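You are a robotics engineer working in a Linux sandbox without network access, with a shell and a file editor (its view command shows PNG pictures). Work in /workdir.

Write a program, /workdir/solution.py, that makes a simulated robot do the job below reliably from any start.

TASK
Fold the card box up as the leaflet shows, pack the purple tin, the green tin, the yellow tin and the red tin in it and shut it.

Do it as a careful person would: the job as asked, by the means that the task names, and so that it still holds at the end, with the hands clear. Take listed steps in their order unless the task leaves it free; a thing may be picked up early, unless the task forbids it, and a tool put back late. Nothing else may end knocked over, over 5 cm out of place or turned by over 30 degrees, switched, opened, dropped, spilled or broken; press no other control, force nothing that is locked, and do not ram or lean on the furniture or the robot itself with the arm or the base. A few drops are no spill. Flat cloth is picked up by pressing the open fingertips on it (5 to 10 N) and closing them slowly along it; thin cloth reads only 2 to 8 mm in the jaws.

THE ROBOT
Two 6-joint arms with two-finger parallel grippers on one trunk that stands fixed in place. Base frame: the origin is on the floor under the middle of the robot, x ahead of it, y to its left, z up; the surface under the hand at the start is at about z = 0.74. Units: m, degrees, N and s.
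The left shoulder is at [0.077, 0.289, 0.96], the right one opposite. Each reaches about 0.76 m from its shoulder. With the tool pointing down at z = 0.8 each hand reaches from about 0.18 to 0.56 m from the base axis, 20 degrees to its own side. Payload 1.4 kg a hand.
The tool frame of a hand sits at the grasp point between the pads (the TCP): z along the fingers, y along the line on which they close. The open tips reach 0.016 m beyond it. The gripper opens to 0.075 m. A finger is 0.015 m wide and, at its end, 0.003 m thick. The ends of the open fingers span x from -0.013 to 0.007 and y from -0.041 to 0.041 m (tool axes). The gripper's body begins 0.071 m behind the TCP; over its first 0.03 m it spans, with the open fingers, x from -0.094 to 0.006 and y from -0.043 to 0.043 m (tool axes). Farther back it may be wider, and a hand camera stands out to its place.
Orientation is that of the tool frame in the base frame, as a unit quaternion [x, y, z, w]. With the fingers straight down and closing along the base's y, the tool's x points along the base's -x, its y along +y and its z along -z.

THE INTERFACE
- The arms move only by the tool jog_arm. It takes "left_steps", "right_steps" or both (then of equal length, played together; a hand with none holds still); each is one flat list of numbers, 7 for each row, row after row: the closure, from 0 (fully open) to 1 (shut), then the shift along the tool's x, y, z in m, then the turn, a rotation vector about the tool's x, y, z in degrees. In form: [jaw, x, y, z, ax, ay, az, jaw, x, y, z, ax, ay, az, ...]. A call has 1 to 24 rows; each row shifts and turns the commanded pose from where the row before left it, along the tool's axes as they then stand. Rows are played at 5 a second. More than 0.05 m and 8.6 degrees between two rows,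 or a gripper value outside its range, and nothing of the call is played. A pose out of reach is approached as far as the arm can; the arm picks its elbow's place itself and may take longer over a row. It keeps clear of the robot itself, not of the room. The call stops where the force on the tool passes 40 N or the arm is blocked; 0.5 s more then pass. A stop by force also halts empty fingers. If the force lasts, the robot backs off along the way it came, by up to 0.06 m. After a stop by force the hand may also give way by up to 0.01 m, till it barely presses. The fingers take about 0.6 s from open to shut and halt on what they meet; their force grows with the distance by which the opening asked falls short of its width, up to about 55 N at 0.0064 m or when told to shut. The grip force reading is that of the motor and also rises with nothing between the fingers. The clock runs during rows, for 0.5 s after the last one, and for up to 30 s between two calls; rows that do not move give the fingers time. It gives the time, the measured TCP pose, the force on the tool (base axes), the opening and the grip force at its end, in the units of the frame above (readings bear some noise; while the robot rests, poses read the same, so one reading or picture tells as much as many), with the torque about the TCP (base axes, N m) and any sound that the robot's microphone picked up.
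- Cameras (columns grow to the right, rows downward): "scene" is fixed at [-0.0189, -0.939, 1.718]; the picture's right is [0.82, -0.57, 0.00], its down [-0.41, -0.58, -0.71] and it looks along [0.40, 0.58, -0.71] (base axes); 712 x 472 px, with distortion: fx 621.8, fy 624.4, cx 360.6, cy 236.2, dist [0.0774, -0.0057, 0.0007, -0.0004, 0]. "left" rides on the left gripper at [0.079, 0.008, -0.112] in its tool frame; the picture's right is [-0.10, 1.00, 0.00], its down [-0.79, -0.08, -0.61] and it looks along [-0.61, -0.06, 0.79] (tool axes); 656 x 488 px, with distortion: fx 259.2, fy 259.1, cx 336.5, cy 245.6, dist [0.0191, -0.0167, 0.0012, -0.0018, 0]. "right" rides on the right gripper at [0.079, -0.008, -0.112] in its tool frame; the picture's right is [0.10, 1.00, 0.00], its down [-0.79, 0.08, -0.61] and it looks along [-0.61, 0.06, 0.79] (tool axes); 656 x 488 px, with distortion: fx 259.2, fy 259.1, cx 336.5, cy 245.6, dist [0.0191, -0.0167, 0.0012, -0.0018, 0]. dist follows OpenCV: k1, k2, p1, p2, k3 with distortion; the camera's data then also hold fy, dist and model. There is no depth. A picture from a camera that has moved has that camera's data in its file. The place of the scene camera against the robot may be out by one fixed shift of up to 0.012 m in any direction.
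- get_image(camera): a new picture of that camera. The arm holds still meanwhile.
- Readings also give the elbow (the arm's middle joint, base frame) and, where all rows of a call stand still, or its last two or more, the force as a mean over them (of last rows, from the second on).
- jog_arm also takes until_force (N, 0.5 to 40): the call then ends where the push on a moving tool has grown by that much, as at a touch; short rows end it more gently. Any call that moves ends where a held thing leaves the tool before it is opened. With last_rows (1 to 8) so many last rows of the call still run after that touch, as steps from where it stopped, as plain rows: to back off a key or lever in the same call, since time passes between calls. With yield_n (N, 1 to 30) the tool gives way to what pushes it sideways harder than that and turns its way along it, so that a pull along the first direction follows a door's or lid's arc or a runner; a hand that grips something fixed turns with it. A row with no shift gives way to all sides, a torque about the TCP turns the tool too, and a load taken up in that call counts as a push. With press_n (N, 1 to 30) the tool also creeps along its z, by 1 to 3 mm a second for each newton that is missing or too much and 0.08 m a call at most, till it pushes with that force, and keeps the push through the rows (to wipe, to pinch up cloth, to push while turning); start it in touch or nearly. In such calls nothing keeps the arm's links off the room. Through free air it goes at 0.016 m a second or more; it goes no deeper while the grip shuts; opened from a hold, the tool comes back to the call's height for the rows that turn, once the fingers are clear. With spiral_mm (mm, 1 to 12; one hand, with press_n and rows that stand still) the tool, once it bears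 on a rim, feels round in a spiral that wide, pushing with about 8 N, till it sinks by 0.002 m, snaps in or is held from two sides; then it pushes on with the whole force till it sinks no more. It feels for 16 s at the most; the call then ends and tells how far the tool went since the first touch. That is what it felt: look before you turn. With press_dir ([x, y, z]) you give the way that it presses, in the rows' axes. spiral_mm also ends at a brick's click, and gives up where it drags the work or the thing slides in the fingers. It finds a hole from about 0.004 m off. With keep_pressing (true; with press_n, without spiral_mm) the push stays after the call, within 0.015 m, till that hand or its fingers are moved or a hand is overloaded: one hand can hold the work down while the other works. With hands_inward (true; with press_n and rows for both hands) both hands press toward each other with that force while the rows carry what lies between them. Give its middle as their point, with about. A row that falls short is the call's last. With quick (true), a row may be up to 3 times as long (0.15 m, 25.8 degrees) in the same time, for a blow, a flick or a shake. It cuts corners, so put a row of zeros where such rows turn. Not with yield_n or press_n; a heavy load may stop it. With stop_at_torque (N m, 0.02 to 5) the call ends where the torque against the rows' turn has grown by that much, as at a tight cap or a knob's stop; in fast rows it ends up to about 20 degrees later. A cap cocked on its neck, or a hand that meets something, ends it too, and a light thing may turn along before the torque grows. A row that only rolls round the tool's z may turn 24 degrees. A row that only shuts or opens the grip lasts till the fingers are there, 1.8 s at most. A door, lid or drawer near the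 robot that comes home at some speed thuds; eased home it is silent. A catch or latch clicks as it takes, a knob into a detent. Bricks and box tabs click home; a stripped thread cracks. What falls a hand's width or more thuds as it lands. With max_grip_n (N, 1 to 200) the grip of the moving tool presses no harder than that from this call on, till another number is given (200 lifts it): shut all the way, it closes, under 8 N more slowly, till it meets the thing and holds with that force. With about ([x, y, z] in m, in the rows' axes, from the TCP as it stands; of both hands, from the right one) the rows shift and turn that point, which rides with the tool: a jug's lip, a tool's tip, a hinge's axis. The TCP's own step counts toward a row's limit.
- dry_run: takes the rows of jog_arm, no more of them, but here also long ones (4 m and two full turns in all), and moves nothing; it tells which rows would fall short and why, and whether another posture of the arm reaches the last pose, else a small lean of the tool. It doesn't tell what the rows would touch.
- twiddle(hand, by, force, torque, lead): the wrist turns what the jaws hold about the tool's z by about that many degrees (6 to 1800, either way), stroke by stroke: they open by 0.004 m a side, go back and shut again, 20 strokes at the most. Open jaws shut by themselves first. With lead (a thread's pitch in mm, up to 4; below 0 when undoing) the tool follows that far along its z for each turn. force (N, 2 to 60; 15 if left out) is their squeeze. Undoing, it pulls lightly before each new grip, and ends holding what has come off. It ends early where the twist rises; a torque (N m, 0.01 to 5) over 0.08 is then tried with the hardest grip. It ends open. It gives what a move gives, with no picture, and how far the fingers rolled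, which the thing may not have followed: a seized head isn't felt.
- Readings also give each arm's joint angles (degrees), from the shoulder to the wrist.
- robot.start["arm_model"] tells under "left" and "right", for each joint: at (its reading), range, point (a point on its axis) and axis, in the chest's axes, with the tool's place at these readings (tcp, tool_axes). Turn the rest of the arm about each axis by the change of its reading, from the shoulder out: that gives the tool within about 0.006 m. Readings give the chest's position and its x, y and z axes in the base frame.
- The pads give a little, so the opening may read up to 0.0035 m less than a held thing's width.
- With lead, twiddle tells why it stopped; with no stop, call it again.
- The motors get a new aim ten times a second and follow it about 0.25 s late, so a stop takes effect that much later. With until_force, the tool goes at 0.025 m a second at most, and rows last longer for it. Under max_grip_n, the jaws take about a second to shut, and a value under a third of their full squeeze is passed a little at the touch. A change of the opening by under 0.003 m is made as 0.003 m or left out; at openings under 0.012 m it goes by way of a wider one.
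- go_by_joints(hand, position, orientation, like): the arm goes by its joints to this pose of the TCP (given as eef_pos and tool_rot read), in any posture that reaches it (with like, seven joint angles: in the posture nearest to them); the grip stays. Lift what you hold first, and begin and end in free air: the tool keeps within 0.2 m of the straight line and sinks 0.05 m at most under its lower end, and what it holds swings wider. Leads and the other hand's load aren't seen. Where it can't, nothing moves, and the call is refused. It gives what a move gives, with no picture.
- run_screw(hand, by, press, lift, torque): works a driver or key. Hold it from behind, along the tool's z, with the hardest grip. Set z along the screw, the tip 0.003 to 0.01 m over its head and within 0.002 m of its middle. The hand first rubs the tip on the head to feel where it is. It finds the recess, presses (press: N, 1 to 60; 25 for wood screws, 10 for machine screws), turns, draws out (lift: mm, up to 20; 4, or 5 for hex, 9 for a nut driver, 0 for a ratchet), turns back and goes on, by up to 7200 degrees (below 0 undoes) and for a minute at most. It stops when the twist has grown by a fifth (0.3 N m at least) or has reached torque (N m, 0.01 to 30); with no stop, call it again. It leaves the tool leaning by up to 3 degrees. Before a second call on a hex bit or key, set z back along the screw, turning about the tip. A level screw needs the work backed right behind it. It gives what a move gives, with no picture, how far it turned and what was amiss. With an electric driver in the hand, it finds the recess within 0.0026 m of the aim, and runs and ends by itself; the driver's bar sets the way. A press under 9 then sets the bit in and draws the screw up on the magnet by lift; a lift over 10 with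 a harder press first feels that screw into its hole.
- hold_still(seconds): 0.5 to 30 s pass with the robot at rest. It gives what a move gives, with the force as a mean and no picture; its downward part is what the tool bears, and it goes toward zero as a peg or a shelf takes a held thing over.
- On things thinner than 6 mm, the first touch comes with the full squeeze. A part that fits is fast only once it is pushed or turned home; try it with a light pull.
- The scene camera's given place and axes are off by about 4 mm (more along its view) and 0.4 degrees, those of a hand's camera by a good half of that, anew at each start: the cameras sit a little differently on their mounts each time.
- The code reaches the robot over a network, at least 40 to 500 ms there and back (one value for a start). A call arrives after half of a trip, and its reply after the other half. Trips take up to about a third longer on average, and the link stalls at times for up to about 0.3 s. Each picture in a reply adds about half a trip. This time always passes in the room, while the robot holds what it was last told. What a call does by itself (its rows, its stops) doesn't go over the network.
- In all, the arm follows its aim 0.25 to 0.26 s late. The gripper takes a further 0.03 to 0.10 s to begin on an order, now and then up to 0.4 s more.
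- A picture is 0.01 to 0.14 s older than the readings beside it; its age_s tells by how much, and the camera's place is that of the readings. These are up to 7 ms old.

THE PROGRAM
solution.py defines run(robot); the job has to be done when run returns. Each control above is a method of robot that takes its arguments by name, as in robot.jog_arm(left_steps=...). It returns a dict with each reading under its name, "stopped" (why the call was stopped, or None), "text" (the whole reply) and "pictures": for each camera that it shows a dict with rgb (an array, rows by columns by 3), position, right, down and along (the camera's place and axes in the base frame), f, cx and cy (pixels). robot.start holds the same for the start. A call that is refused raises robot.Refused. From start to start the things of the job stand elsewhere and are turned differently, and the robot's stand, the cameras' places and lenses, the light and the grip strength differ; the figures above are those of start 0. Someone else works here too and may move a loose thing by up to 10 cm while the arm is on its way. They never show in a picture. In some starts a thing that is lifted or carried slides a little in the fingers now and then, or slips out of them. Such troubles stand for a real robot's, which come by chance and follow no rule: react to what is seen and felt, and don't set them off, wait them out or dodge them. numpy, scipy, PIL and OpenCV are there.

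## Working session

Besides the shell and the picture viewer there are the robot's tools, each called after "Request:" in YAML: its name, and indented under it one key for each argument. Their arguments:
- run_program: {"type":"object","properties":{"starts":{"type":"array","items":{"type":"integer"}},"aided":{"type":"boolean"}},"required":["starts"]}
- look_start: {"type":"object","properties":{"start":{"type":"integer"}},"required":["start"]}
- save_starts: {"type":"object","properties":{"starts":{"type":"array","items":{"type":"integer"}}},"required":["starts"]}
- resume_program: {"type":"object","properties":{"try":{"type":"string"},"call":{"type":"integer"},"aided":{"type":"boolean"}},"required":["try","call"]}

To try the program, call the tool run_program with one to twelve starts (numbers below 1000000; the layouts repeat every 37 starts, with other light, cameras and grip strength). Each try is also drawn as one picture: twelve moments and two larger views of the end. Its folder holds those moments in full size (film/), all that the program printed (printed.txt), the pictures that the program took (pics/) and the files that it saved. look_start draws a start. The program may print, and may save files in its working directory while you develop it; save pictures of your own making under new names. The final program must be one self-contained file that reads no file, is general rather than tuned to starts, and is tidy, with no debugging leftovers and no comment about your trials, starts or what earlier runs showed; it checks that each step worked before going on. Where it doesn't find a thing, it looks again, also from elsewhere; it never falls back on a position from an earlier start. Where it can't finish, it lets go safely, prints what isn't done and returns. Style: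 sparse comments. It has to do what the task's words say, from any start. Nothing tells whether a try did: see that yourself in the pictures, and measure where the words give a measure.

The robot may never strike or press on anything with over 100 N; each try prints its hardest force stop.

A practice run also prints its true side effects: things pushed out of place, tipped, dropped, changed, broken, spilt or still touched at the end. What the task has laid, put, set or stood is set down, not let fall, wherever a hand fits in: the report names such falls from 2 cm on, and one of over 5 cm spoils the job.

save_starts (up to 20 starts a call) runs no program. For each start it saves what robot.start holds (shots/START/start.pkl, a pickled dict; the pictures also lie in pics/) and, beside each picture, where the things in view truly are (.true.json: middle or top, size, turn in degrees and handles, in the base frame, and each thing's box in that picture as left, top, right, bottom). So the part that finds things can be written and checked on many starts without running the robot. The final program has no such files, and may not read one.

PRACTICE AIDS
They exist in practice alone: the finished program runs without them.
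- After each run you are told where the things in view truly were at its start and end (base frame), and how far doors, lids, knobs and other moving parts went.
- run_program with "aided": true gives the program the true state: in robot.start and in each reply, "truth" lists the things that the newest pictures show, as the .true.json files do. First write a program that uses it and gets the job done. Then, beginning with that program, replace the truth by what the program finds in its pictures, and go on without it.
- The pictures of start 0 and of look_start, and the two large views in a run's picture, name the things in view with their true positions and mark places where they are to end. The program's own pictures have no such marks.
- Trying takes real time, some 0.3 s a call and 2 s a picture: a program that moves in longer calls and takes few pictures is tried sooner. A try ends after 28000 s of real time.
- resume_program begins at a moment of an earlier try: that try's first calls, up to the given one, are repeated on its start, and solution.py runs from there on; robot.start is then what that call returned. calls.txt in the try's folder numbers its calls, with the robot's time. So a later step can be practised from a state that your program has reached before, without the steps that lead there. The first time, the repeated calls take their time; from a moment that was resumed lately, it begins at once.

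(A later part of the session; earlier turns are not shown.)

```bash
cd /workdir; cat src/f_acts.py
```

```text
def toe(R):
    """The lowest point of the shut fingertips, in the tool's frame."""
    return np.stack(np.broadcast_arrays(-0.5 + 7.5 * np.clip(-R[..., 2, 0] / 0.09, -1, 1), 0, 16), -1)


def table_of(rows, stage):
    """The columns of a table, read between its rows."""
    return [np.interp(stage, np.arange(len(rows)), column) for column in np.transpose(rows)]


Task = namedtuple('Task', 'hand poses cost conditions')
HOLD_GAPE, LIFT = 50.0, 68.0
FLAT_PANELS = ('base', 'front', 'top', 'back', 'lid')
ROLL = ('front', 'top', 'inner', 'near front ear', 'far front ear')
SIDES = ('near side', 'far side')
LATCHED = dict(zip(ROLL + SIDES, (90, 93, 87, 90, 90, 90, 90)))
# For each kind of flap: where along its crease it is swept and at which leans of the tool; where the blank is pinned meanwhile.
UPRIGHT = [-15, -8, -3, 3, 10]
SWEEPS = {'side': ([-50, -30, -10], UPRIGHT, [-30, -10, 10], [-10, 15, 40, 60]), 'inner': ([-15, 15], [-28, -35, -20], [-30, 0, 30], [100, 110]),
          'wing': ([-25, -5, 15, 30], UPRIGHT, [-25, 0, 25], [-200, -180, -160]), 'tuck': ([-30, 0, 30], UPRIGHT, [-25, 0, 25], [-200, -180, -160])}
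# The front wall's three angles; then the tool's tilt, its opening, the fingertip's overlap and its push inward and up.
ROLLING = np.array([(0, 0, 0, 38, 0, 34, 0, 0), (0, 0, 0, 38, 0, 40, 2, 1), (4, 4, 52, 38, 0, 50, 5, 2.6), (26, 4, 52, 38, 0, 50, 5.2, 2),
                    (54, 4, 52, 38, 0, 50, 4.8, 0.3), (80, 4, 52, 38, 0, 50, 4.3, -1.5), (84, 4, 54, 39, 30, 40, 3.5, -1.5),
                    (87, 5, 63, 40, 48, 11, 3.2, -1.7), (88, 9, 72, 26, 45, 12, 1.8, -4), (88, 13, 89, 8, 41, 13, 0.8, -6),
                    (89, 18, 110, 0, 34, 13, 0.8, -7), (90, 40, 118, 0, 20, 15, 1, -4), (90, 58, 118, 0, 15, 10, 0, 0)], float)
# The back wall's and the lid's angles; the fingertip's place along the lid, its distance from it and its push; the tool's tilt.
SHUTTING = np.array([(0, 0, 205, 42, 0, 38), (0, 0, 160, 34, 0, 38), (50, 3, 135, 12, 0.5, 38), (68, 6, 115, 2, 1, 38), (84, 10, 95, 1, 1.5, 38),
                     (90, 28, 80, 1, 2.5, 38), (90, 47, 72, 0, 3, 34), (90, 69, 70, 0, 3.5, 25), (90, 81, 70, 0, 11, 20), (90, 93, 70, 0, 11, 10)], float)


class Hands(Lookout):
    """The single folds and moves. Each is planned for the box as it now lies, yields, and is carried out when resumed."""

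    def ground(self, name):
        """As the crease's frame, but on the underside of the card."""
        return self.box.but(dict(top=0, back=0, lid=0)).crease(name) @ shift(z=-CARD / 2)

    def holds(self, hand, xs, ys, push, box=None):
        """Ways to press on the blank with both fingertips."""
        x, y, roll, tilt = grid(xs, ys, np.arange(-180, 180, 30), [-55, -45, -35, -25, -12, 0, 12, 25, 35, 45, 55])
        R = self.box.pose @ shift(x, y, CARD) @ rz(roll) @ ry(tilt) @ DOWN
        conditions = dict(width=HOLD_GAPE, force=np.array([0, 0, -push]), point=toe(R), touch=FLAT_PANELS, box=box)
        return Task(hand, placed(R, toe(R)), abs(tilt) / 150 + 20 * ~self.on_table(R[..., :3, 3], 25), conditions)

    def extent(self, task, rows):
        """The arm's bulk along these rows of the task and above their start."""
        return np.concatenate([self.bulk(task.hand, task.poses[rows], **rows_of(task.conditions, rows, len(task.poses))),
                               self.bulk(task.hand, shift(z=28) @ task.poses[rows, :1], HOLD_GAPE)], 2)

    def pair(self, work, hold, what, lever=None):
        """The best way for one hand to work while the other holds."""
        work, hold = (task._replace(cost=self.shaken(task.cost)) for task in (work, hold))
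        scores = [self.rate(task.hand, task.poses, **task.conditions) for task in (work, hold)]
        a, b = shortlist(scores[0], work.cost, 240 // work.poses.shape[1]), shortlist(scores[1], hold.cost, 600)
        if len(a) == 0 or len(b) == 0:
            raise Unreachable(f'found no way for the {(hold if len(a) else work).hand} hand to {what}')
        ours, theirs = self.extent(work, a), self.extent(hold, b)
        score, cost = np.minimum.outer(scores[0][a], scores[1][b]), work.cost[a] + hold.cost[b].T + (lever(a, b) if lever else 0)
        # The room between the arms is worked out only for pairs that might still be the best.
        unchecked = np.ones(score.shape, bool)
        while unchecked[best := np.unravel_index(np.argmax(merit(score, cost)), score.shape)]:
            i = best[0]
            some = np.lexsort((-merit(score[i], cost[i]), ~unchecked[i]))[:25]
            score[i, some], unchecked[i, some] = np.minimum(score[i, some], apart(ours[i:i + 1], theirs[some])[0]), False
        i, j = best
        self.planned(what, score[i, j], cost[i, j], 'work %.2f hold %.2f gap %.2f' % (scores[0][a[i]], scores[1][b[j]], apart(ours[i:i + 1], theirs[j:j + 1])[0, 0]))  #d
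        if score[i, j] < 0.05:
            raise Unreachable(f'found no room for both hands to {what}')
        self.merits.append(merit(score, cost)[i, j])
        return a[i], hold.poses[b[j], 0]

    def approach(self, hand, pose, width):
        self.go(hand, pose, width)
        self.busy[hand] = 'works'
        return self.look(hand)

    def press(self, hand, pose, push, point=TIP):
        arm = self.arms[hand]
        self.land(hand, pose, point)
        pose = shift(*(apply(arm.pose, point) - apply(pose, point))) @ pose
        self.play(hand, [Step(pose, None, np.array([0, 0, -min(0.7 * push, 18)]), point)] * 3)
        self.keep(hand, push)

    def keep(self, hand, push):
        """Brings the push of a hand that presses down to this force."""
        arm = self.arms[hand]
        for _ in range(4):
            lack = np.clip(push + arm.force[2], -9, min(9, push + 8 + arm.step.force[2]))
            if abs(lack) > 2:
                self.play(hand, [arm.step._replace(force=arm.step.force - [0, 0, lack])] * 3)

    def hold(self, hand, pose, push, side=np.zeros(3), height=25):
        arm = self.arms[hand]
        self.go(hand, shift(z=height) @ pose, HOLD_GAPE)
        self.busy[hand] = 'holds'
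        self.press(hand, pose, push, toe(pose))
        if side.any():
            self.play(hand, [arm.step._replace(force=arm.step.force + side)])
        print('  hold', hand, apply(inv(self.box.pose) @ arm.pose, toe(pose)).round(), 'tilt %.0f' % np.degrees(np.arccos(-pose[2, 2])), arm.force.round())  #d

    def let_go(self, hand, rise=30):
        arm = self.arms[hand]
        self.busy.pop(hand, None)
        self.play(hand, [Step(arm.goal)] + [Step(T) for T in between(arm.goal, shift(z=rise) @ arm.goal)])

    def pry(self, name):
        """Starts a flat flap off the table: one fingertip presses behind the crease, the other pad turns the edge up."""
        G, length, touch = self.ground(name), LENGTHS[name], family(name) + (PANELS[name].parent, 'front')
        spots, leans = ([-15, 0, 15], [27, 32, 37]) if name == 'inner' else ([-25, 0, 25], [17, 22, 27, 32][:3 + (name in SIDES)])
        v, facing, cant, most = grid(spots, [-1, 1], [-25, -12, 0, 12, 25], leans)
        lean = np.linspace(0, 1, 3) * (most + 3) - 3
        R = G @ shift(length - 69, v, CARD) @ ry(-lean) @ rx(cant) @ rz(90 * facing) @ DOWN
        heel = toe(R[:, :1]) + facing[..., None] * [0, 40, 0]
        cost = abs(cant) / 45 + (max(leans) - most) / 30 + abs(v) / 500 + 20 * ~self.on_table((G @ shift(length, v))[..., :3, 3], 16)
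        hand, i = self.choose(HANDS, placed(R, heel), GAPE, cost, 'start the ' + name, touch=touch, force=along(G, -np.array([0, 5, 5]), 0, -28), point=heel)
        arm, v, facing, cant, most, corner = self.arms[hand], v[i, 0], facing[i, 0], cant[i, 0], most[i, 0], heel[i, 0] * [1, 0, 1]
        yield
        self.park(OTHER[hand])
        print('  v', v, 'facing', facing, 'cant', cant, 'most', most)  #d

        def inner(width):
            return corner + [0, facing * (width / 2 + 2.5), 0]

        def at(u, z, lean, point):
            return placed(G @ shift(u, v, z) @ ry(-lean) @ rx(cant) @ rz(90 * facing) @ DOWN, point)

        def bear(leans, width, gape, **options):
            self.play(hand, [Step(at(u, CARD, lean, inner(width)), gape, along(G, *force), inner(width)) for lean in leans], **options)

        outer = corner - [0, facing * GAPE / 2, 0]
        G = self.approach(hand, at(length + 8, 30, -3.5, outer), GAPE) @ G
        G = shift(z=self.land(hand, at(length + 8, 0, -3.5, outer), outer)) @ G
        u, v = apply(inv(G) @ arm.pose, inner(GAPE))[:2]
        force = np.array([0, 0, -20.0])
        for _ in range(2):
            bear([-2.8] * 3, GAPE, GAPE)
            force[2] -= np.clip(31 + arm.force[2], -10, 10)
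        # The outer tip drags on the table till the hand leans enough. Each new limit makes the jaws take up their slack.
        widths = []  #d
        for n, lean in enumerate(np.r_[-2.8, -2.7:2.5:0.45]):
            before = arm.width
            bear([lean] * 5, min(length - u, GAPE), 0, max_grip_n=11 + n % 2)
            widths.append(arm.width)  #d
            if before - 0.8 < arm.width < length - u - 1.5:
                break
        widths.append(0)  #d
        for n, lean in enumerate(np.arange(lean + 4.5, most + 2.4, 5)):
            before, force[0] = arm.width, -np.clip(lean + 2, 0, 5)
            force[2] -= 0.5 * np.clip(31 + arm.force[2], -6, 4) if lean < 14 else -2
            bear([lean - 3.3, lean - 1.6, lean, lean], arm.width, 0, max_grip_n=np.interp(lean, (12, 27), (11.7, 9.3)) + n % 2 * 0.3)
            widths.append(arm.width)  #d
            if arm.width < before - 9:
                self.setbacks += lean < 20
                break
        print('  u %.1f' % u, np.round(widths), self.state('scene'))  #d
        u, t = apply(inv(G) @ arm.pose, inner(arm.width))[0], np.linspace(0, 1, 9)[1:]
        easing = zip(lean * (1 - t) + 8 * t, np.interp(t, (0, 0.5), (arm.width, GAPE)), 0.7 * force * np.c_[(1 - t) ** 2, 0 * t, 1 - t * t])
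        steps = [Step(at(u, CARD, lean, inner(width)), width, along(G, *push), inner(width)) for lean, width, push in easing]
        self.play(hand, steps + [Step(at(u, 30, 8, inner(GAPE)))] * 2, max_grip_n=200)

    def sweep(self, name, most):
        """One hand sweeps a started flap over while the other pins the panel that it hangs on."""
        hand, length, parent, G = 'left' if name == 'inner' else 'right', LENGTHS[name], PANELS[name].parent, self.ground(name)
        rest, high, s = self.box.angles[name], 0.6 * length, np.sign(PANELS[name].hinge[0])

        def face(angle, r=length):
            return np.array([r * cos(angle) + 1.5 * sin(angle), 1.5 + r * sin(angle) - 1.5 * cos(angle)])

        # The fingertip's distance from the crease and its height; its push inward and down.
        low = np.clip(face(rest)[1] - 16, 2, high)
        under = face(rest)[1] - low
        way = [(face(rest)[0] + 12, low, 0, 0)] + [(face(rest)[0] + 1, low, push, 0) for push in (1, 3, 4.5)]
        way += [(*(face(a) + [2, -under]), 5, 0) for a in np.arange(rest + 6, 75, 6) if face(a)[1] - under < high]
        way += [(u, high, 5, 0) for u in np.arange(way[-1][0] - 7, -0.05 * length, -7)]
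        way += [(*face(a, min(0.74 * length, high / sin(a))), 5.5 * sin(a), -6 * cos(a)) for a in np.linspace(106, most, 2 + int((most - 106) / 10))]
        way = np.array(way)

        def eased(rest):
            """A crease that has been bent before resists only by degrees."""
            return np.clip((atan(way[:, 1], way[:, 0]) - rest) / 50, 0.15, 1)[:, None]

        way[:, 2:] *= eased(rest) if rest > 45 else 1
        back = [(u, z, 0.4 * push, 0) for u, z, push, _ in way[:3:-1] if u < 8] + [(15, high + 3, 0, 0), (25, 45, 0, 0), (25, 70, 0, 0)]
        spots, leans, xs, ys = SWEEPS[name.split()[-1]]
        v, facing, lean, cant, wide = grid((s or 1) * np.array(spots), [-1, 1], leans, [-35, -20, -10, 0, 10, 20, 35], [0, 1])
        R = ry(-lean) @ rx(cant) @ rz(90 * facing) @ DOWN

        def steps(rows, i=slice(None)):
            u, z, push, down = np.transpose(rows)
            gape = wide[i] * np.interp(u, (-30, 0, 35), (30, 48, GAPE))
            nose = toe(G @ R[i]) + (facing[i] * np.where(wide[i], -gape / 2, 3))[..., None] * [0, 1, 0]
            return placed(G @ shift(u, v[i], z) @ R[i], nose), gape, along(G, -push, 0, -down), nose

        poses, gape, force, nose = steps(way[[0, 3, np.argmin(abs(way[:, 0] - 8)), -1]])
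        conditions = dict(width=gape, force=force, point=nose, touch=family(name) + (parent,), box=self.box.but({name: np.array([rest, rest, 80, most])}))
        cost = (cant / 40) ** 2 + abs(lean - leans[0]) / 60 - 0.15 * wide + 9 * wide * (np.minimum(low - GAPE * sin(lean), way[-1, 1] - 30 * sin(lean)) < 6)
        hold = self.holds(OTHER[hand], (s or 1) * np.array(xs), ys, 25, self.box.but({name: np.array([rest, 90, most])}))
        spot = apply(inv(G) @ hold.poses[:, 0], TIP)
        i, pose = self.pair(Task(hand, poses, cost, conditions), hold, 'fold the ' + name, lambda a, b: abs(v[a] - spot[b, 1]) / 200 - spot[b, 0] / 400)
        yield
        print('  v', v[i], 'facing', facing[i], 'lean', lean[i], 'cant', cant[i], 'wide', wide[i])  #d
        G = self.approach(hand, shift(z=35) @ poses[i, 0], gape[i, 0]) @ G
        self.hold(OTHER[hand], pose, 25, along(G, 2, 0, 0))
        there, home = ([Step(*step) for step in zip(*steps(rows, i))] for rows in (way, back))
        self.play(hand, [Step(shift(z=z) @ there[0].pose) for z in (16, 6)] + there[:5])
        bias = self.follow(hand, there[5:] + there[-1:] * 2)
        print('  over', self.state('scene'))  #d
        # A crease that has been worked hard springs back less.
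        again = [step._replace(force=share * step.force + share ** 3 * bias) for step, share in zip(there, eased(85))][-6:]
        again += [again[-1]._replace(force=again[-1].force + along(G, 0, 0, -5))] * 4
        arm = self.arms[hand]
        for stroke in [home[:6] + again] * 2 * (parent == 'base') + [home]:
            if apply(inv(G) @ arm.pose, there[-1].point)[0] < way[-1, 0] - 15:
                print('  slipped over')  #d
                self.move(hand, shift(z=60) @ arm.pose)
                break
            self.play(hand, stroke)
            if stroke is not home: print('  worked', self.state('scene'), arm.force.round(), bias.round(), apply(inv(G) @ arm.pose, there[-1].point).round(1))  #d
        self.let_go(OTHER[hand])

    def fold_ear(self, name, most):
        """One finger sweeps the ear round while the other stays outside the side; the jaws then close on both."""
        side, front = PANELS[name].parent, 'front' in name
        hand, rest = 'left' if front else 'right', self.box.angles[name]
        box = self.box.but({side: max(self.box.angles[side], 85)})
        E = box.crease(name)
        inward = -np.sign(E[2, 1])
        H = E @ rx(90 * inward)
        angles = np.r_[rest - 24, rest - 12, np.linspace(rest, most, 17)]
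        x = 42 * cos(angles) + 1.5 * sin(angles)
        y = 42 * sin(angles) - 1.5 * cos(angles) - np.interp(angles, (70, 100), (5, 0))
< truncated lines 234-294 >
..., 0.7], 22)
        self.play(hand, [steps[-1]._replace(width=0)] * 5, max_grip_n=14)
        print('  rolled w %.1f' % self.arms[hand].width, self.heard, self.state('right'))  #d
        if not 4 < self.arms[hand].width < 20:
            raise Trouble('the front wall is not between the fingers')
        loose = self.box.angles
        self.box.angles = loose | LATCHED | dict(top=60, inner=120)
        try:
            self.let_go('right')
            self.latch(self.box.pose @ inv(before) @ press)
        finally:
            self.box.angles = loose | (LATCHED if 'click' in self.heard else dict(front=45, top=30, inner=60))

    def ridge(self):
        """Ways to press on the front wall's top."""
        v, facing, swing, tilt, cant = grid([-71, -60, -48, 30, 50], [-1, 1], [-40, -20, 0, 20, 40], [-31, -22, -12, 0], [-45, -30, -15, 0, 7, 13, 22])
        R = self.ground('front') @ shift(-5, v, np.array([58, 85])) @ ry(tilt) @ rx(cant) @ rz(90 + 90 * facing + swing) @ DOWN
        conditions = dict(width=0, force=np.array([(0, 0, -34), (0, 0, 0)]), touch=ROLL, box=self.box.but(dict(front=90, top=60, inner=120)))
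        return Task('right', placed(R, TIP), abs(tilt) / 80 + abs(cant) / 250 + abs(swing) / 150 + abs(v) / 400, conditions)

    def latch(self, pose):
        """The right hand presses on the wall's top while the left one, which pinches it, draws the tabs down into their slots."""
        left, right = self.arms['left'], self.arms['right']
        self.press('right', self.approach('right', shift(z=25) @ pose, 0) @ pose, 34)
        print('  pressed', apply(inv(self.ground('front')) @ right.pose, TIP).round(1), right.force.round(), self.heard, self.state('right'))  #d
        pinch = left.goal
        for depth, pull in ((3, 8), (6, 13), (9, 14)):
            if self.heard.count('click') < 2:
                self.play('left', [Step(shift(z=-depth) @ pinch, 0, np.array([0, 0, -pull]))] * 3)
                print('  down', depth, 'w %.1f' % left.width, left.force.round(), right.force.round(), self.heard)  #d
                self.keep('right', 34)
        for grip in (4, 7, 10):
            if self.heard.count('click') < 2:
                self.play('left', [Step(shift(z=-5) @ pinch, 18)] * 4 * (grip == 4) + [Step(shift(z=-5) @ pinch, 0)] * 7, max_grip_n=grip)
                print('  light', grip, 'w %.1f' % left.width, right.force.round(), self.heard, self.state('right'))  #d
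        pinch = left.pose
        self.play('left', [Step(pinch)] * 2)
        print('  clicked', self.state('right'))  #d
        # The tabs catch before the top lies flat, which takes both hands.
        ridge = shift(*along(self.box.pose, 0, -2, TABLE + 55 - apply(pinch, TIP)[2])) @ pinch
        self.play('left', [Step(pinch, 25)] * 3, max_grip_n=200)
        self.move('left', shift(z=14) @ ridge)
        self.play('left', [Step(left.goal, 0)] * 3)
        with suppress(Trouble):
            self.press('left', ridge, 18)
        print('  both', apply(inv(self.ground('front')) @ left.pose, TIP).round(1), left.force.round(), right.force.round(), self.heard, self.state('right'))  #d
        self.play('left', [Step(left.goal, 30)] * 3, max_grip_n=200)
        self.let_go('left', 60 if apply(left.pose, TIP)[2] < TABLE + 45 else 25)
        self.let_go('right')

    def tipped(self, angle):
        G = self.box.crease('back')
        return Box(G @ ry(angle) @ inv(G) @ self.box.pose, self.box.angles | {'back': angle})

    def fold_back(self):
        """The right hand pins the lid while a left fingertip tips the tray up onto its back wall."""
        hand, arm, rest = 'left', self.arms['left'], self.box.angles['back']
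        angles = np.r_[rest, rest, rest, np.linspace(rest, 90, 21)]
        off, push = np.r_[14, 6, 0, np.zeros(21)], np.r_[0, 0, 3, np.full(21, 6.0)]
        trays = self.tipped(angles).pose
        v, roll, first, last, cant = grid([-30, 0, 30], [-180, -135, -90, -45, 0], [25, 35, 45], [0, 20, 40], [-30, -15, 0, 15, 30])
        R = self.box.pose @ rx(-(first + (last - first) * angles / 90)) @ ry(cant) @ rz(roll) @ DOWN
        R[..., :3, 3] = (trays @ shift(v, WALL + 5 + off, 33))[..., :3, 3]
        poses, force = placed(R, TIP), along(trays, 0, -push, 0)
        key = [0, 3, 8, 13, 18, 23]
        work = Task(hand, poses[:, key], abs(cant) / 100 + abs(v) / 200 + abs(first - 45) / 100 + abs(last - 20) / 200 + abs(roll + 90) / 400,
                    dict(width=0, force=force[key], box=self.tipped(angles[key]), touch=ROLL))
        i, pose = self.pair(work, self.holds('right', [-20, 0, 20], [-235, -210, -185], 26, self.tipped(90)), 'fold the back wall')
        yield
        print('  v', v[i], 'roll', roll[i], 'tilt', first[i], last[i], 'cant', cant[i])  #d
        poses = self.approach(hand, shift(z=35) @ poses[i, 0], 0) @ poses[i]
        self.hold('right', pose, 26, along(self.box.pose, 0, 2, 0), 25 + 140 * sin(rest))
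        self.move(hand, poses[0])
        self.play(hand, [Step(poses[k], 0, 0.8 * force[k]) for k in (1, 2, 3, 3, 3)])
        felt, meant = (norm(apply(inv(self.box.crease('back')) @ T, TIP)[::2]) for T in (arm.pose, poses[3]))
        print('  wall %.1f' % (felt - meant), self.tips())  #d
        poses = shift(*along(trays, 0, felt - meant, 0).T) @ poses
        steps = [Step(T, 0, f) for T, f in zip(poses, force)]
        self.follow(hand, steps[4:])
        print('  over', self.state('scene'))  #d
        self.play(hand, [step._replace(force=step.force * k / 12) for k, step in list(enumerate(steps[11:]))[::-1]])
        self.move(hand, shift(*along(trays[11], 0, 25, 0)) @ poses[11])
        self.let_go('right', 130)
        over = shift(*along(trays, 0, -8, 26).T) @ poses
        self.move(hand, shift(z=40) @ arm.goal)
        self.move(hand, over[14])
        self.play(hand, [Step(T) for T in over[14:2:-1]])
        self.let_go(hand, 40)

    def press_flat(self):
        """Lays the lid down again for its flaps to be folded."""
        lid = self.holds('right', [-20, 0, 20], [-235, -210, -185], 8, self.box.but({'back': 0}))
        i, pose = self.pair(lid, self.holds('left', [-30, 0, 30], [20, 50], 15), 'lay the lid flat')
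        yield
        self.hold('left', pose, 15)
        self.hold('right', lid.poses[i, 0], 8, height=25 + 160 * np.tan(np.radians(self.box.angles['back'])))
        self.let_go('right', 60)
        self.let_go('left', 60)

    def carry(self, wall, B):
        """Slides the box to the pose B by a wall that stands."""
        boxes = Box(np.array([self.box.pose, B]), self.box.angles)
        G = boxes.crease(wall) @ shift(-3.3 * (wall == 'front'))
        v, facing, cant = grid([-45, -20, 0, 20, 45], [-1, 1], np.arange(-45, 46, 7.5))
        poses = placed(G @ shift(0, v, 28) @ rx(cant) @ rz(90 * facing) @ DOWN, TIP)
        hand, i = self.choose(HANDS, poses, 25, abs(cant) / 100 + abs(v) / 150, 'slide the box', box=boxes, touch=family(wall) + ROLL[3:], rise=45)
        poses = poses[i]
        yield
        self.park(OTHER[hand])
        poses[0] = self.approach(hand, shift(z=45) @ poses[0], 40) @ poses[0]
        self.move(hand, poses[0], pace=15)
        self.play(hand, [Step(poses[0], 0)] * 6, max_grip_n=20)
        self.move(hand, poses[1], pace=10, rest=2)
        self.tins.update({colour: apply(B @ inv(self.box.pose), place) for colour, place in self.tins.items() if self.inside(place)})
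        self.box.pose = B
        self.play(hand, [Step(poses[1], 35)] * 4, max_grip_n=200)
        self.let_go(hand, 45)

    def inside(self, place):
        return abs(apply(inv(self.box.pose), place)[:2]).max() < 62

    def spot(self, hand, colour, place):
        """Where the tin is in the hand's own reckoning, if it is near that place."""
        view = self.picture(hand)
        pose, score = locate([view], tin_shape(colour), shift(*place), (20, 20, 0), (4, 2))
        self.record('tin', hand, view, (colour, pose, score))  #d
        if score < 0.15:
            raise Trouble(f'the {colour} tin is not where it should be')
        return pose[:3, 3]

    def bring(self, colour, targets, costs):
        """Takes a tin to one of these places and sets it down."""
        place = self.tins.pop(colour)
        target, roll, tilt, spin = grid(range(len(targets)), np.arange(-180, 180, 15), np.r_[-45, -36:37:12], np.arange(-90, 91, 30))
        taking = np.array([1, 1, 0, 0])
        spots = np.where(taking[:, None], place, targets[target]) + [(0, 0, z) for z in (0, LIFT, LIFT, 0)]
        poses = shift(*np.moveaxis(spots, -1, 0)) @ placed(rz(yaw_of(self.box.pose) + roll + spin * taking) @ shift(z=9) @ ry(tilt) @ DOWN, TIP)
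        cost, gape = abs(tilt) / 80 + abs(spin) / 400 + costs[target], 66 if self.inside(place) else GAPE
        try:
            hand, i = self.choose(HANDS, poses, np.where(taking, gape, 62), cost, f'move the {colour} tin', rise=0)
        finally:
            self.tins[colour] = place
        start, above, _, end = poses[i]
        yield
        self.park(OTHER[hand])
        print('  roll', roll[i], 'tilt', tilt[i], 'spin', spin[i], 'to', apply(inv(self.box.pose), targets[target[i, 0]]).round())  #d
        self.go(hand, shift(z=-13) @ above, gape)
        del self.tins[colour]
        start = shift(*(self.spot(hand, colour, place) - place)) @ start
        self.move(hand, start, pace=10, rest=3)
        self.play(hand, [Step(start, 0)] * 7, max_grip_n=25)
        self.set_down(hand, [end, end, start])
        self.tins[colour] = self.spot(hand, colour, targets[target[i, 0]])

    def set_down(self, hand, poses):
        """Stands the held tin at the first of these poses that works out, or else on what is under it."""
        arm = self.arms[hand]

        def lift():
            self.move(hand, shift(z=max(TABLE + 9 + LIFT - apply(arm.goal, TIP)[2], 0)) @ arm.goal, pace=15, rest=2)

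        def holding():
            return abs(arm.width - 2 * TIN_RADIUS) < 4.5

        self.laden.add(hand)
        for pose in poses:
            with suppress(Trouble):
                if holding():
                    lift()
                    self.go(hand, shift(z=LIFT) @ pose)
                    print('  held w %.1f' % arm.width, self.state(hand))  #d
                if holding():
                    self.land(hand, pose)
                break
        else:
            with suppress(Trouble):
                self.move(hand, shift(z=TABLE + 7 - apply(arm.goal, TIP)[2]) @ arm.goal, pace=8, until_force=8)
        self.laden.discard(hand)
        if not holding():
            raise Trouble('the tin is not in the fingers')
        self.play(hand, [Step(arm.goal, 62)] * 4, max_grip_n=200)
        lift()

    def shut(self):
        """A right fingertip sweeps the lid over and holds it ajar while a left finger pushes the tuck flap in behind the front wall."""
        stage = np.arange(0, len(SHUTTING) - 0.9, 0.25)
        back, lid, r, off, push, tilt = table_of(np.maximum(SHUTTING, [self.box.angles['back'], self.box.angles['lid'], 0, 0, 0, 0]), stage)
        box = self.box.but(dict(back=back, lid=lid))
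        F = box.panel('lid')
        v, roll, most, cant = grid([-20, 0, 20], [0, 90, 180], [26, 32, 38], [-24, -12, 0, 12, 24])
        R = self.box.pose @ rx(np.minimum(tilt, most)) @ ry(cant) @ rz(roll) @ DOWN
        R[..., :3, 3] = (F @ shift(v, -137.7 - r, -off - 2 * (stage < 6)))[..., :3, 3]
        poses, force = placed(R, TIP), along(F, 0, 0, push)
        key = np.arange(0, len(stage), 4)
        work = Task('right', poses[:, key], abs(cant) / 100 + abs(v) / 200 + (38 - most) / 60,
                    dict(width=0, force=force[key], box=box.pick((slice(None), key)), touch=('lid', 'tuck')))
        # The left fingertip first backs the front wall and then pushes: its place, the tool's tilt, its force inward and up.
        y, z, tip, shove, lift = np.transpose([(89, 42, 45, 0.5, 0), (114, 59, 15, 0, 0), (109, 59, 15, 0.5, 0), (104, 59, 15, 1.5, 0.5),
                                               (99, 59, 15, 2.5, 1), (94, 59, 15, 3.2, 1.3), (89, 59, 15, 3.8, 1.5), (84, 59, 16, 4.3, 1.7),
                                               (79, 59, 17, 4.8, 2), (75, 59, 18, 5, 2)])
        u, facing, lean = grid([-20, 0, 20], [0, 180], [-24, -12, 0, 12, 24])
        R = self.box.pose @ shift(u, y, z) @ rx(-tip) @ ry(lean) @ rz(facing) @ DOWN
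        tucks, shove, key = placed(R, toe(R)), along(self.box.pose, 0, -shove, lift), [0, 1, 5, 9]
        ajar = self.box.but(dict(back=90, lid=69, tuck=np.array([60, 60, 75, 100])))
        conditions = dict(width=0, force=shove[key], box=ajar, touch=ROLL + ('lid', 'tuck'))
        i, pose = self.pair(work, Task('left', tucks[:, key], abs(u) / 100 + abs(lean) / 60, conditions), 'shut the lid')
        j = np.argmin(abs(tucks[:, 0] - pose).sum((1, 2)))
        yield
        print('  v', v[i], 'roll', roll[i], 'tilt', most[i], 'cant', cant[i], 'L', u[j], facing[j], lean[j])  #d
        poses = self.approach('right', shift(z=30) @ poses[i, 0], 0) @ poses[i]
        away = shift(*along(self.box.pose, 0, 25, 0))
        tucks = self.approach('left', shift(z=25) @ away @ pose, 0) @ tucks[j]
        self.move('left', away @ tucks[0])
        self.move('left', tucks[0], force=shove[0], pace=6)
        loose = self.box.angles
        try:
            self.follow('right', [Step(T, 0, f) for T, f in zip(poses[:29], force)])
            print('  swept', self.tips(), self.state('left'))  #d
            slid = apply(self.arms['left'].pose, TIP) - apply(tucks[0], TIP)
            slid = shift(*along(self.box.pose, 0, slid @ self.box.pose[:3, 1] - 1, 0))
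            self.box = Box(slid @ self.box.pose, loose | dict(back=90, lid=69))
            steps, tucks = ([Step(slid @ T, 0, f) for T, f in zip(*way)] for way in ((poses, force), (tucks, shove)))
            self.follow('right', steps[28:29] * 4)
            self.move('left', away @ tucks[0].pose)
            self.move('left', tucks[1].pose, rest=2)
            print('  ready', self.tips(), self.state('left'))  #d
            bias = np.zeros(3)
            for k in (2, 4, 6, 8):
                self.play('right', [steps[28]._replace(force=steps[28].force * (1 + k / 6))] * 2)
                bias = self.follow('left', tucks[k:k + 2], bias)
                print('  push', k, self.tips(), self.state('left'))  #d
            self.follow('left', tucks[-1:] * 6, bias)
            print('  pushed', self.tips(), self.state('left'))  #d
            self.follow('right', steps[29:33] + steps[32:33] * 2)
            print('  down', self.tips(), self.state('left'))  #d
            self.play('left', [step._replace(force=np.zeros(3)) for step in tucks[-3:0:-2]])
            print('  off', self.tips(), self.state('left'))  #d
            self.follow('right', steps[33:] + steps[-1:] * 2)
            print('  home', self.tips(), self.state('left'))  #d
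            self.let_go('right', 100)
        except Trouble:
            self.box.angles = loose | dict(back=30, lid=35)
            raise
```

```bash
cd /workdir; cat src/g_job.py; cat src/x_dev.py; cat src/y_run.py
```

```text
SPRING, STARTED = 0.58, 19.0
HANDIEST = shift(395, 30, TABLE) @ rz(-3)
SPOTS = [(-37, -36, CARD), (35, -36, CARD), (-37, 27, CARD), (35, 27, CARD)]


def unhandy(poses, wanted=HANDIEST):
    off = poses[..., :2, 3] - wanted[:2, 3]
    return norm([off[..., 0] / 200, off[..., 1] / 300, (yaw_of(poses) - yaw_of(wanted)) / 60], axis=0)


def any_angle(name, most=110):
    return {name: np.arange(-40 if name.endswith('ear') else 0, most, 1.5)}


class Job(Hands):
    """The steps in their order; each is looked at afterward and done again where needed."""

    def until(self, what, done, act, check, tries=4, detour=None):
        self.doing, self.setbacks = what, 0
        for _ in range(tries):
            if done():
                return
            print('==', what)  #d
            try:
                self.arrange(act)
                hard = detour and self.prospect(act, self.box) < -0.3
                self.perform(max(act, detour, key=partial(self.prospect, box=self.box)) if hard else act)
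            except Trouble as trouble:
                print(f'{what}: {trouble}')
                self.setbacks += 1
                if not isinstance(trouble, Unreachable):
                    self.withdraw()
            check()
            self.checkpoint(what)  #d
        if not done():
            raise Trouble('it did not work out')

    def perform(self, act):
        list(act())
        self.busy.clear()

    def prospect(self, act, box):
        """How well the act could be done if the box lay so."""
        real, (self.box, self.merits) = (self.box, self.merits), (box, [])
        self.quiet = getattr(self, 'quiet', 0) + 1  #d
        try:
            next(act())
            return max(min(self.merits), -2.5)
        except Unreachable:
            return -3
        finally:
            self.box, self.merits = real
            self.quiet -= 1  #d

    def free_places(self):
        """Poses to which the box can slide without meeting anything, the handiest first."""
        x, y, yaw = (a[:, 0] for a in grid(np.arange(300, 480, 10), np.arange(-260, 100, 12), np.arange(-20, 21, 5)))
        poses = shift(x, y, TABLE) @ rz(yaw)
        order = np.argsort(unhandy(poses))
        poses = poses[order[self.on_table(apply(poses[order], np.c_[PANELS['base'].outline, [0] * 4]), -12).all(-1)]]
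        rim = rim_points(panel_poses(self.box, self.box.pose))[0][::2]
        solids = [(self.fixtures['leaflet'], 22)] + [(tin_solid(place), 14) for place in self.tins.values() if not self.inside(place)]
        start = apply(self.box.pose, rim)
        for solid, margin in solids:
            need = min(margin, distance(solid, start).min() - 2)
            for share in (1, 0.7, 0.4):
                poses = poses[distance(solid, start + share * (apply(poses, rim) - start)).min(-1) > (margin if share == 1 else need)]
        return poses

    def arrange(self, act):
        """Slides the box if the act would go much better elsewhere."""
        walls = [name for name in SIDES if self.box.angles[name] > 60] + ['front'] * (self.box.angles['front'] > 80)
        here = self.prospect(act, self.box) + 0.2 * bool(self.setbacks) - 0.35 * max(self.setbacks - 1, 0)
        if here > 0.25 or not walls:
            return
        poses, best, slide = self.free_places(), here + 0.25 - 0.6 * unhandy(self.box.pose), None
        for count in range(60):
            if len(poses) == 0 or best > 0.5 - 0.6 * unhandy(poses[0]) - 0.01 * count:
                break
            pose, poses = poses[0], poses[unhandy(poses, poses[0]) > 0.14]
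            value = min(self.prospect(act, Box(pose, self.box.angles)), 0.5) - 0.6 * unhandy(pose)
            if value > best:
                slides = [partial(self.carry, wall, pose) for wall in walls]
                merits = {option: self.prospect(option, self.box) for option in slides}
                if max(merits.values()) > 0:
                    best, slide = value, max(merits, key=merits.get)
        print('  arrange %.2f -> %.2f' % (here, best), count, slide and (slide.args[0], slide.args[1][:2, 3], round(yaw_of(slide.args[1]))))  #d
        if slide:
            self.perform(slide)
            self.inspect()

    def flap(self, name, most, wanted):
        sweeps, states = [], any_angle(name)
        if 'side' in name:
            # Hard folding bends a side's ears back.
            side, ears = (a[:, 0] for a in grid(states[name], [0, -7, -14, -22, -30]))
            states = {panel: (side if panel == name else ears)[(side > 65) | (ears == 0)] for panel in family(name)}

        def act():
            if self.box.angles[name] < 10:
                yield from self.pry(name)
                self.box.angles[name] = STARTED
            else:
                yield from self.sweep(name, most)
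                self.box.angles[name] = SPRING * (most - 10)
                sweeps.append(most)

        self.until('fold the ' + name, lambda: self.box.angles[name] >= wanted - 4 * len(sweeps), act, lambda: self.inspect(states), 12)

    def sides(self):
        """The easier one comes first, since the box can be slid by it."""
        def ease(name):
            return self.box.angles[name] + self.prospect(partial(self.sweep, name, 148), self.box.but({name: STARTED}))

        for name in sorted(SIDES, key=ease, reverse=True):
            self.flap(name, 148, 83)

    def ear(self, name):
        mosts = [157, 160, 162, 162, 162]

        def act():
            yield from self.fold_ear(name, mosts[0])
            self.box.angles[name] = 88
            del mosts[0]

        self.until('fold the ' + name, lambda: self.box.angles[name] >= 76, act, lambda: self.inspect(any_angle(name, 125)))

    def front(self):
        front, curl = (a[:, 0] for a in grid(np.r_[0, 9:70:3], np.arange(28, 130, 4)))
        front, curl = front[curl < 70 + front], curl[curl < 70 + front]
        states = {name: np.r_[row, LATCHED[name]] for name, row in zip(ROLL, (front, 0.2 * curl, 0.8 * curl))}

        def act():
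            # The ears could not be pressed down while a side leans outward.
            for side in SIDES:
                if self.box.angles[side] < 77:
                    yield from self.carry(side, self.box.pose)
                    self.box.angles[side] = 83
            yield from self.roll_front()

        self.until('fold the front wall', lambda: self.box.angles['front'] > 80, act, lambda: self.inspect(states), 5)
        self.box.angles.update(LATCHED)

    def back(self):
        def act():
            yield from self.fold_back()
            self.box.angles['back'] = 29

        self.until('fold the back wall', lambda: self.box.angles['back'] > 17, act, lambda: self.inspect(any_angle('back', 70)))

    def flat(self):
        def act():
            yield from self.press_flat()
            self.box.angles['back'] = 3

        self.until('lay the lid flat', lambda: self.box.angles['back'] < 10, act, lambda: self.inspect(any_angle('back', 70)))

    def room_for(self, colour, places, solids=()):
        others = [tin_solid(place) for other, place in self.tins.items() if other != colour]
        return np.min([distance(solid, places + [0, 0, 10]) for solid in others + list(solids)], 0) - TIN_RADIUS

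    def free_spots(self, but=None):
        others = [place for colour, place in self.tins.items() if colour != but]
        return [spot for spot in apply(self.box.pose, SPOTS) if cdist([spot], others).min() > 48]

    def pack(self, colour):
        x, y = (a[:, 0] for a in grid(np.arange(-49, 50, 4), np.arange(-48, 41, 3)))
        places = apply(self.box.pose, np.c_[x, y, 0 * x + CARD])
        costs = cdist(self.free_spots(colour) or apply(self.box.pose, SPOTS), places) / 40 + np.clip(5 - self.room_for(colour, places), 0, None) / 5
        return self.bring(colour, places[costs.argmin(1)], costs.min(1) / 10 + 0.15 * np.arange(len(costs)))

    def fetch(self, colour):
        """Stands a tin that is hard to reach on a part of the table from where it can be packed."""
        x, y = (a[:, 0] for a in grid(np.arange(self.top[0, 0] + 45, self.top[1, 0] - 40, 35), self.top[1, 1] - np.arange(45, 320, 35)))
        places, real = np.c_[x, y, 0 * x + TABLE], self.tins[colour]
        room = self.room_for(colour, places, [self.fixtures['leaflet'], *self.box.solids().values()])
        costs = np.maximum(abs(norm((places - shoulder('left')[:3, 3])[:, :2], axis=1) - 390) - 90, 0) / 200 + np.clip(50 - room, 0, None) / 100
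        costs += 20 * ((room < 15) | (norm(places - self.box.pose[:3, 3], axis=1) < 120) | (norm(places - real, axis=1) < 40))
        for i in np.argsort(costs)[:16]:
            self.tins[colour] = places[i]
            costs[i] += max(0.5 - self.prospect(partial(self.pack, colour), self.box), 0) - 50
        self.tins[colour], best = real, np.argsort(costs)[:6]
        return self.bring(colour, places[best], costs[best] + 50)

    def tin(self, colour):
        first = self.tins[colour]

        def check():
            if colour not in self.tins:
                self.find_tin(colour, likely=[first, self.box.pose[:3, 3], *self.free_spots()[:1]])

        def done():
            """A tin that has come down out of place may stay there if it leaves room for the others."""
            left = sum(not self.inside(place) for place in self.tins.values())
            return self.inside(self.tins[colour]) and (len(self.free_spots()) >= left or self.setbacks > 2)

        self.until(f'pack the {colour} tin', done, partial(self.pack, colour), check, 7, partial(self.fetch, colour))

    def lid(self):
        back, lid = (a[:, 0] for a in grid(np.arange(8, 90, 4), np.arange(0, 96, 4.5)))
        states = dict(back=back, lid=lid, tuck=np.where(back + lid > 168, 87.0, 60))

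        def act():
            yield from self.shut()
            self.box.angles.update(back=88, lid=94, tuck=85)

        self.until('shut the lid', lambda: self.box.angles['back'] + self.box.angles['lid'] > 174, act, lambda: self.inspect(states))

    def steps(self):
        ends = ('near ', 'far ')
        return ([self.sides, partial(self.flap, 'inner', 106, 32)] + [partial(self.ear, end + 'front ear') for end in ends]
                + [self.front] + [partial(self.ear, end + 'back ear') for end in ends] + [self.back, self.flat]
                + [partial(self.flap, end + 'wing', 174, 84) for end in ends] + [partial(self.flap, 'tuck', 114, 52), self.back]
                + [partial(self.tin, colour) for colour in HUES] + [self.lid])


import pickle, os, time, builtins
def print(*a, **k):
    if os.path.basename(os.getcwd()) in ('workdir', 'tools'): return builtins.print(*a, **k)
    with open('log.txt', 'a') as f: builtins.print(*a, **k, file=f)
    if a and not str(a[0]).startswith((' ', '==', 'gauge', 'box')): builtins.print(*[str(x)[:150] for x in a], **k)
NAMES = {'card box ' + k: v for k, v in {'front wall': 'front', 'wall top': 'top', 'inner wall': 'inner', 'back wall': 'back', 'lid': 'lid', 'tuck flap': 'tuck'}.items()}
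for _a, _b in (('right', 'near'), ('left', 'far')):
    for _c, _d in (('side', 'side'), ('front ear', 'front ear'), ('back ear', 'back ear'), ('lid wing', 'wing')):
        NAMES[f'card box {_a} {_c}'] = f'{_b} {_d}'
def _short(k): return ''.join(w[0] for w in k.split()) if ' ' in k else k
def _note(g, reply):
    if not hasattr(g, 'ta'): g.ta = {}; g.tbox = None; g.ttins = {}; g.shown = {}; g.ttilt = 0
    truth = reply.get('truth') or []; g.fresh = set()
    for t in truth:
        n = t['name']
        if 'now' in t:
            k = NAMES.get(n, 'tuck' if 'flap' in n else n); g.ta[k] = t['now']; g.fresh.add(k)
        elif n.endswith(' tin'): g.ttins[n[:-4]] = np.array(t['centre']) * 1000 - [0, 0, 10]
        elif n == 'card box':
            c = np.array(t['centre']) * 1000; yaw = (t['yaw']) % 360 - 180; num = den = 0
            for u in truth:
                k = NAMES.get(u['name'])
                if k in PANELS and PANELS[k].parent == 'base' and 'pivot' in u:
                    m = PANELS[k].hinge; d = np.array(u['pivot'][:2]) * 1000 - c[:2]
                    num += m[0] * d[1] - m[1] * d[0]; den += m[0] * d[0] + m[1] * d[1]
            if den > 10000 and t['tilt'] < 3: yaw = (atan(num, den) + yaw) / 2
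            g.tbox = shift(c[0], c[1], TABLE) @ rz(yaw); g.ttilt = t['tilt']; g.fresh.add('box')
_call = Rig.call
def _call2(g, name, **a):
    g.calls = getattr(g, 'calls', 0) + 1; r = _call(g, name, **a)
    if name == 'get_image': _note(g, r)
    return r
Rig.call = _call2
def _where(g, B):
    if g.tbox is None: return ''
    D = inv(B) @ getattr(g, 'gauge', np.eye(4)) @ g.tbox
    return 'd(%.0f %.0f %.1f)%s ' % (D[0, 3], D[1, 3], yaw_of(D), ('' if 'box' in g.fresh else '~') + (' t%s' % g.ttilt if g.ttilt else ''))
def _state(g, cam):
    if not getattr(g, 'aided', False): return ''
    g.call('get_image', camera=cam)
    return _where(g, g.box.pose) + ' '.join('%s=%.0f' % (_short(k), v) for k, v in g.ta.items() if k in g.fresh and abs(v - g.box.angles.get(k, 0)) > 2.5)
Rig.state = _state
def _tips(g):
    return ' '.join('%s%s F%s' % (h[0], apply(inv(g.box.pose) @ a.pose, TIP).round(), (g.box.pose[:3, :3].T @ a.force).round()) for h, a in g.arms.items())
Rig.tips = _tips
def _planned(g, what, score, cost, text):
    if not getattr(g, 'quiet', 0): print('  plan', what, '%.2f cost %.2f' % (score, cost), text)
Rig.planned = _planned
def _stopped(g, hand, steps, rows, first, reply):
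    m = re.search(r'row (\d+)', reply['stopped'] or [l for l in reply['text'].split('\n') if 'out of reach' in l][0]); arm = g.arms[hand]
    s = steps[rows[min(first + int(m[1]), len(rows)) - 1][0]] if m else steps[-1]; q = arm.loaded(arm.solve(s.pose)[0], s.force, s.point)
    import traceback
    print('  at call', g.calls, [f.name + str(f.lineno) for f in traceback.extract_stack()[-6:-2]], 'q', q.round(), 'now', arm.q.round(), 'trunk %.2f' % off_trunk(hand, q, arm.width), 'F', arm.force.round(), 'w %.0f' % arm.width)
Rig.stopped = _stopped
def _trace(g, hand, k, step, lag):
    if getattr(g, 'verbose', 0) == 3:
        a = g.arms[hand]; u, v, z = apply(inv(g.ground('front')) @ a.pose, step.point); u -= 3
        if k in g.shots: g.call('get_image', camera=OTHER[hand])
        return print('   ', k, 'R %.1f polar %.0f' % (np.hypot(u, z - 1.5), atan(z - 1.5, u)), 'lag', (g.box.pose[:3, :3].T @ lag).round(), (g.box.pose[:3, :3].T @ a.force).round(), *['%s=%.0f' % (_short(n), g.ta[n]) for n in g.watch if n in g.fresh and k in g.shots])
    if getattr(g, 'verbose', 0):
        g.call('get_image', camera=OTHER[hand] if g.verbose == 2 else hand)
        return print('   ', k, 'lag', (g.box.pose[:3, :3].T @ lag).round(), (g.box.pose[:3, :3].T @ g.arms[hand].force).round(), 'w%.0f' % g.arms[hand].width, *['%s=%.0f' % (_short(n), g.ta[n]) for n in g.watch if n in g.fresh])
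    if norm(lag) > 7 or norm(g.arms[hand].force) > 18: print('   lag', hand, k, (g.box.pose[:3, :3].T @ lag).round(), (g.box.pose[:3, :3].T @ g.arms[hand].force).round())
Rig.trace = _trace
def _record(g, kind, hand, view, fit, scans=None):
    d = dict(kind=kind, hand=hand, lens={k: v for k, v in view.lens.items() if k != 'rgb'}, jpg=cv2.imencode('.png', view.lens['rgb'])[1], pose=view.pose, top=view.top,
             free=np.packbits(np.isfinite(view.free)), box=(g.box.pose, dict(g.box.angles)), scans=scans, ta=dict(g.ta), fresh=set(g.fresh), tbox=g.tbox, gauge=getattr(g, 'gauge', np.eye(4)), ttins=dict(g.ttins), tip=apply(g.arms[hand].pose, TIP))
    if kind == 'tin':
        d['tin'] = fit; print('  tin', fit[0], '%.2f' % fit[2], (fit[1][:2, 3] - apply(d['gauge'], g.ttins[fit[0]])[:2]).round(1) if fit[0] in g.ttins else '')
    elif fit is None: print('  ' + kind, hand, 'no fit')
    else:
        names = [n for a in scans or () for n in a]; e = view.pose @ inv(fit.camera) @ fit.box.pose @ inv(g.box.pose); tip = d['tip'] - [0, 0, 25]
        ang = ' '.join('%s=%.0f%s' % (_short(k), v, '/%.0f%s' % (g.ta[k], '' if k in g.fresh else '~') if k in g.ta else '') for k, v in fit.box.angles.items() if k in names or abs(v - g.box.angles[k]) > 4 or (k in g.fresh and abs(v - g.ta[k]) > 3))
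        print('  ' + kind, '#%d' % g.calls, hand, '%d/%d' % (fit.matched.sum(), fit.seen.sum()), *['%d/%d' % (fit.matched[moved_by(a)].sum(), fit.seen[moved_by(a)].sum()) for a in scans or ()], 'fix', (apply(e, tip) - tip).round(1), _where(g, fit.box.pose) + ang)
    pickle.dump(d, open('see_%04d.pkl' % g.calls, 'wb'))
Rig.record = _record
def _checkpoint(g, name):
    d = {k: v for k, v in g.__dict__.items() if k not in ('robot', 'sightings')}
    d.update(arms={h: a.__dict__ | {'step': tuple(a.step)} for h, a in g.arms.items()}, box=g.box.__dict__, fixtures={k: tuple(v) for k, v in g.fixtures.items()})
    pickle.dump(d, open('at_%d.pkl' % g.calls, 'wb')); print('  checkpoint', g.calls, 'cpu %.0f' % time.process_time())
Rig.checkpoint = _checkpoint
def restore(robot, run, call, cls=None):
    d = pickle.load(open('/workdir/runs/%s/at_%d.pkl' % (run, call), 'rb')); cls = cls or Job
    g = cls.__new__(cls); g.__dict__.update(d); g.robot = robot; g.sightings = []
    for h in HANDS:
        a = Arm.__new__(Arm); a.__dict__.update(d['arms'][h]); g.arms[h] = a
    g.box = Box(**d['box']); g.fixtures = {k: Solid(*v) for k, v in d['fixtures'].items()} | FIXTURES
    g.setbacks = 0; g.aided = 'truth' in robot.start; g.busy = dict(g.busy) if isinstance(g.busy, dict) else {}
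    for a in g.arms.values(): a.step = Step(*getattr(a, 'step', [a.command]))
    return g
def begin(robot):
    g = Job(robot); _note(g, robot.start); g.aided = 'truth' in robot.start; g.next = 0
    g.find_blank(); g.survey(); g.look_around()
    if g.aided:
        g.gauge = g.box.pose @ inv(g.tbox)
        print('gauge', untwist(inv(g.tbox) @ g.box.pose).round(1), {k: (v - apply(g.gauge, g.ttins[k]))[:2].round().tolist() for k, v in g.tins.items() if k in g.ttins})
    print('box', g.box.pose[:2, 3].round(), '%.0f' % yaw_of(g.box.pose), 'top', g.top.round().tolist()); g.checkpoint('cal')
    return g
def why(g, hand, poses, width, force=None, point=TIP, box=None, touch=(), top=1, rise=0):
    arm = g.arms[hand]; q, slack = arm.solve(poses); pushed = q if force is None else arm.loaded(q, force, point)
    parts = {'j%d' % (j + 1): np.minimum(np.minimum(q, pushed) - LOWEST, HIGHEST - np.maximum(q, pushed))[..., j] / 7 for j in range(6)}
    parts['reach'] = (slack - (0 if force is None else 0.35 * norm(force, axis=-1))) / 12
    c = arm.balls(q, np.broadcast_to(width, slack.shape)); need = np.minimum(0.2 * FROM_TIP, 20)
    for name, solid in (g.fixtures | {n: tin_solid(p) for n, p in g.tins.items()} | (box or g.box).solids()).items():
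        gap = np.where(REAL, distance(solid, c) - RADII, np.inf)
        parts[name] = (np.where(ON_FINGER, np.inf, gap / need) if name in touch else np.where(FROM_TIP > 15, gap / need, np.inf) if name == 'table' else gap / (need + 4)).min(-1)
    parts['trunk'] = (distance(BOARD, balls(hand, pushed, np.broadcast_to(width, slack.shape))) - RADII - 7).min(-1) / 12
    tot = np.min([v.min(-1) for v in parts.values()], 0)
    for i in np.argsort(-tot)[:top]:
        print('  why', hand, ' '.join('%s[%d]=%.2f' % (k, v[i].argmin(), v[i].min()) for k, v in sorted(parts.items(), key=lambda kv: kv[1][i].min())[:3]))
_rate = Rig.rate
def _rate2(g, hand, poses, width, **k):
    s = _rate(g, hand, poses, width, **k)
    if s.max() < getattr(g, 'explain', -9) and len(s) > 4 and not getattr(g, 'quiet', 0): why(g, hand, poses, width, **k)
    return s
Rig.rate = _rate2
def carry_on(g, last=99):
    try:
        for k, step in list(enumerate(g.steps()))[g.next:last]:
            g.next = k; step()
    except Trouble as t:
        print('NOT DONE', g.doing, t); g.withdraw()
    except Exception:
        import traceback; print('CRASH'); [print(l) for l in traceback.format_exc().splitlines()[-9:] if l.strip(' ~^')]


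def run(robot):
    job = Job(robot)
    try:
        for step in [job.find_blank, job.survey, job.look_around] + job.steps():
            step()
        print('The box is folded, packed and shut.')
    except (Trouble, robot.Refused) as trouble:
        print(f'Not done: {job.doing}, nor what comes after it ({trouble}).')
        if job.box is None:
            return
        job.withdraw()
    for hand in HANDS:
        with suppress(Trouble, robot.Refused):
            job.park(hand)
```

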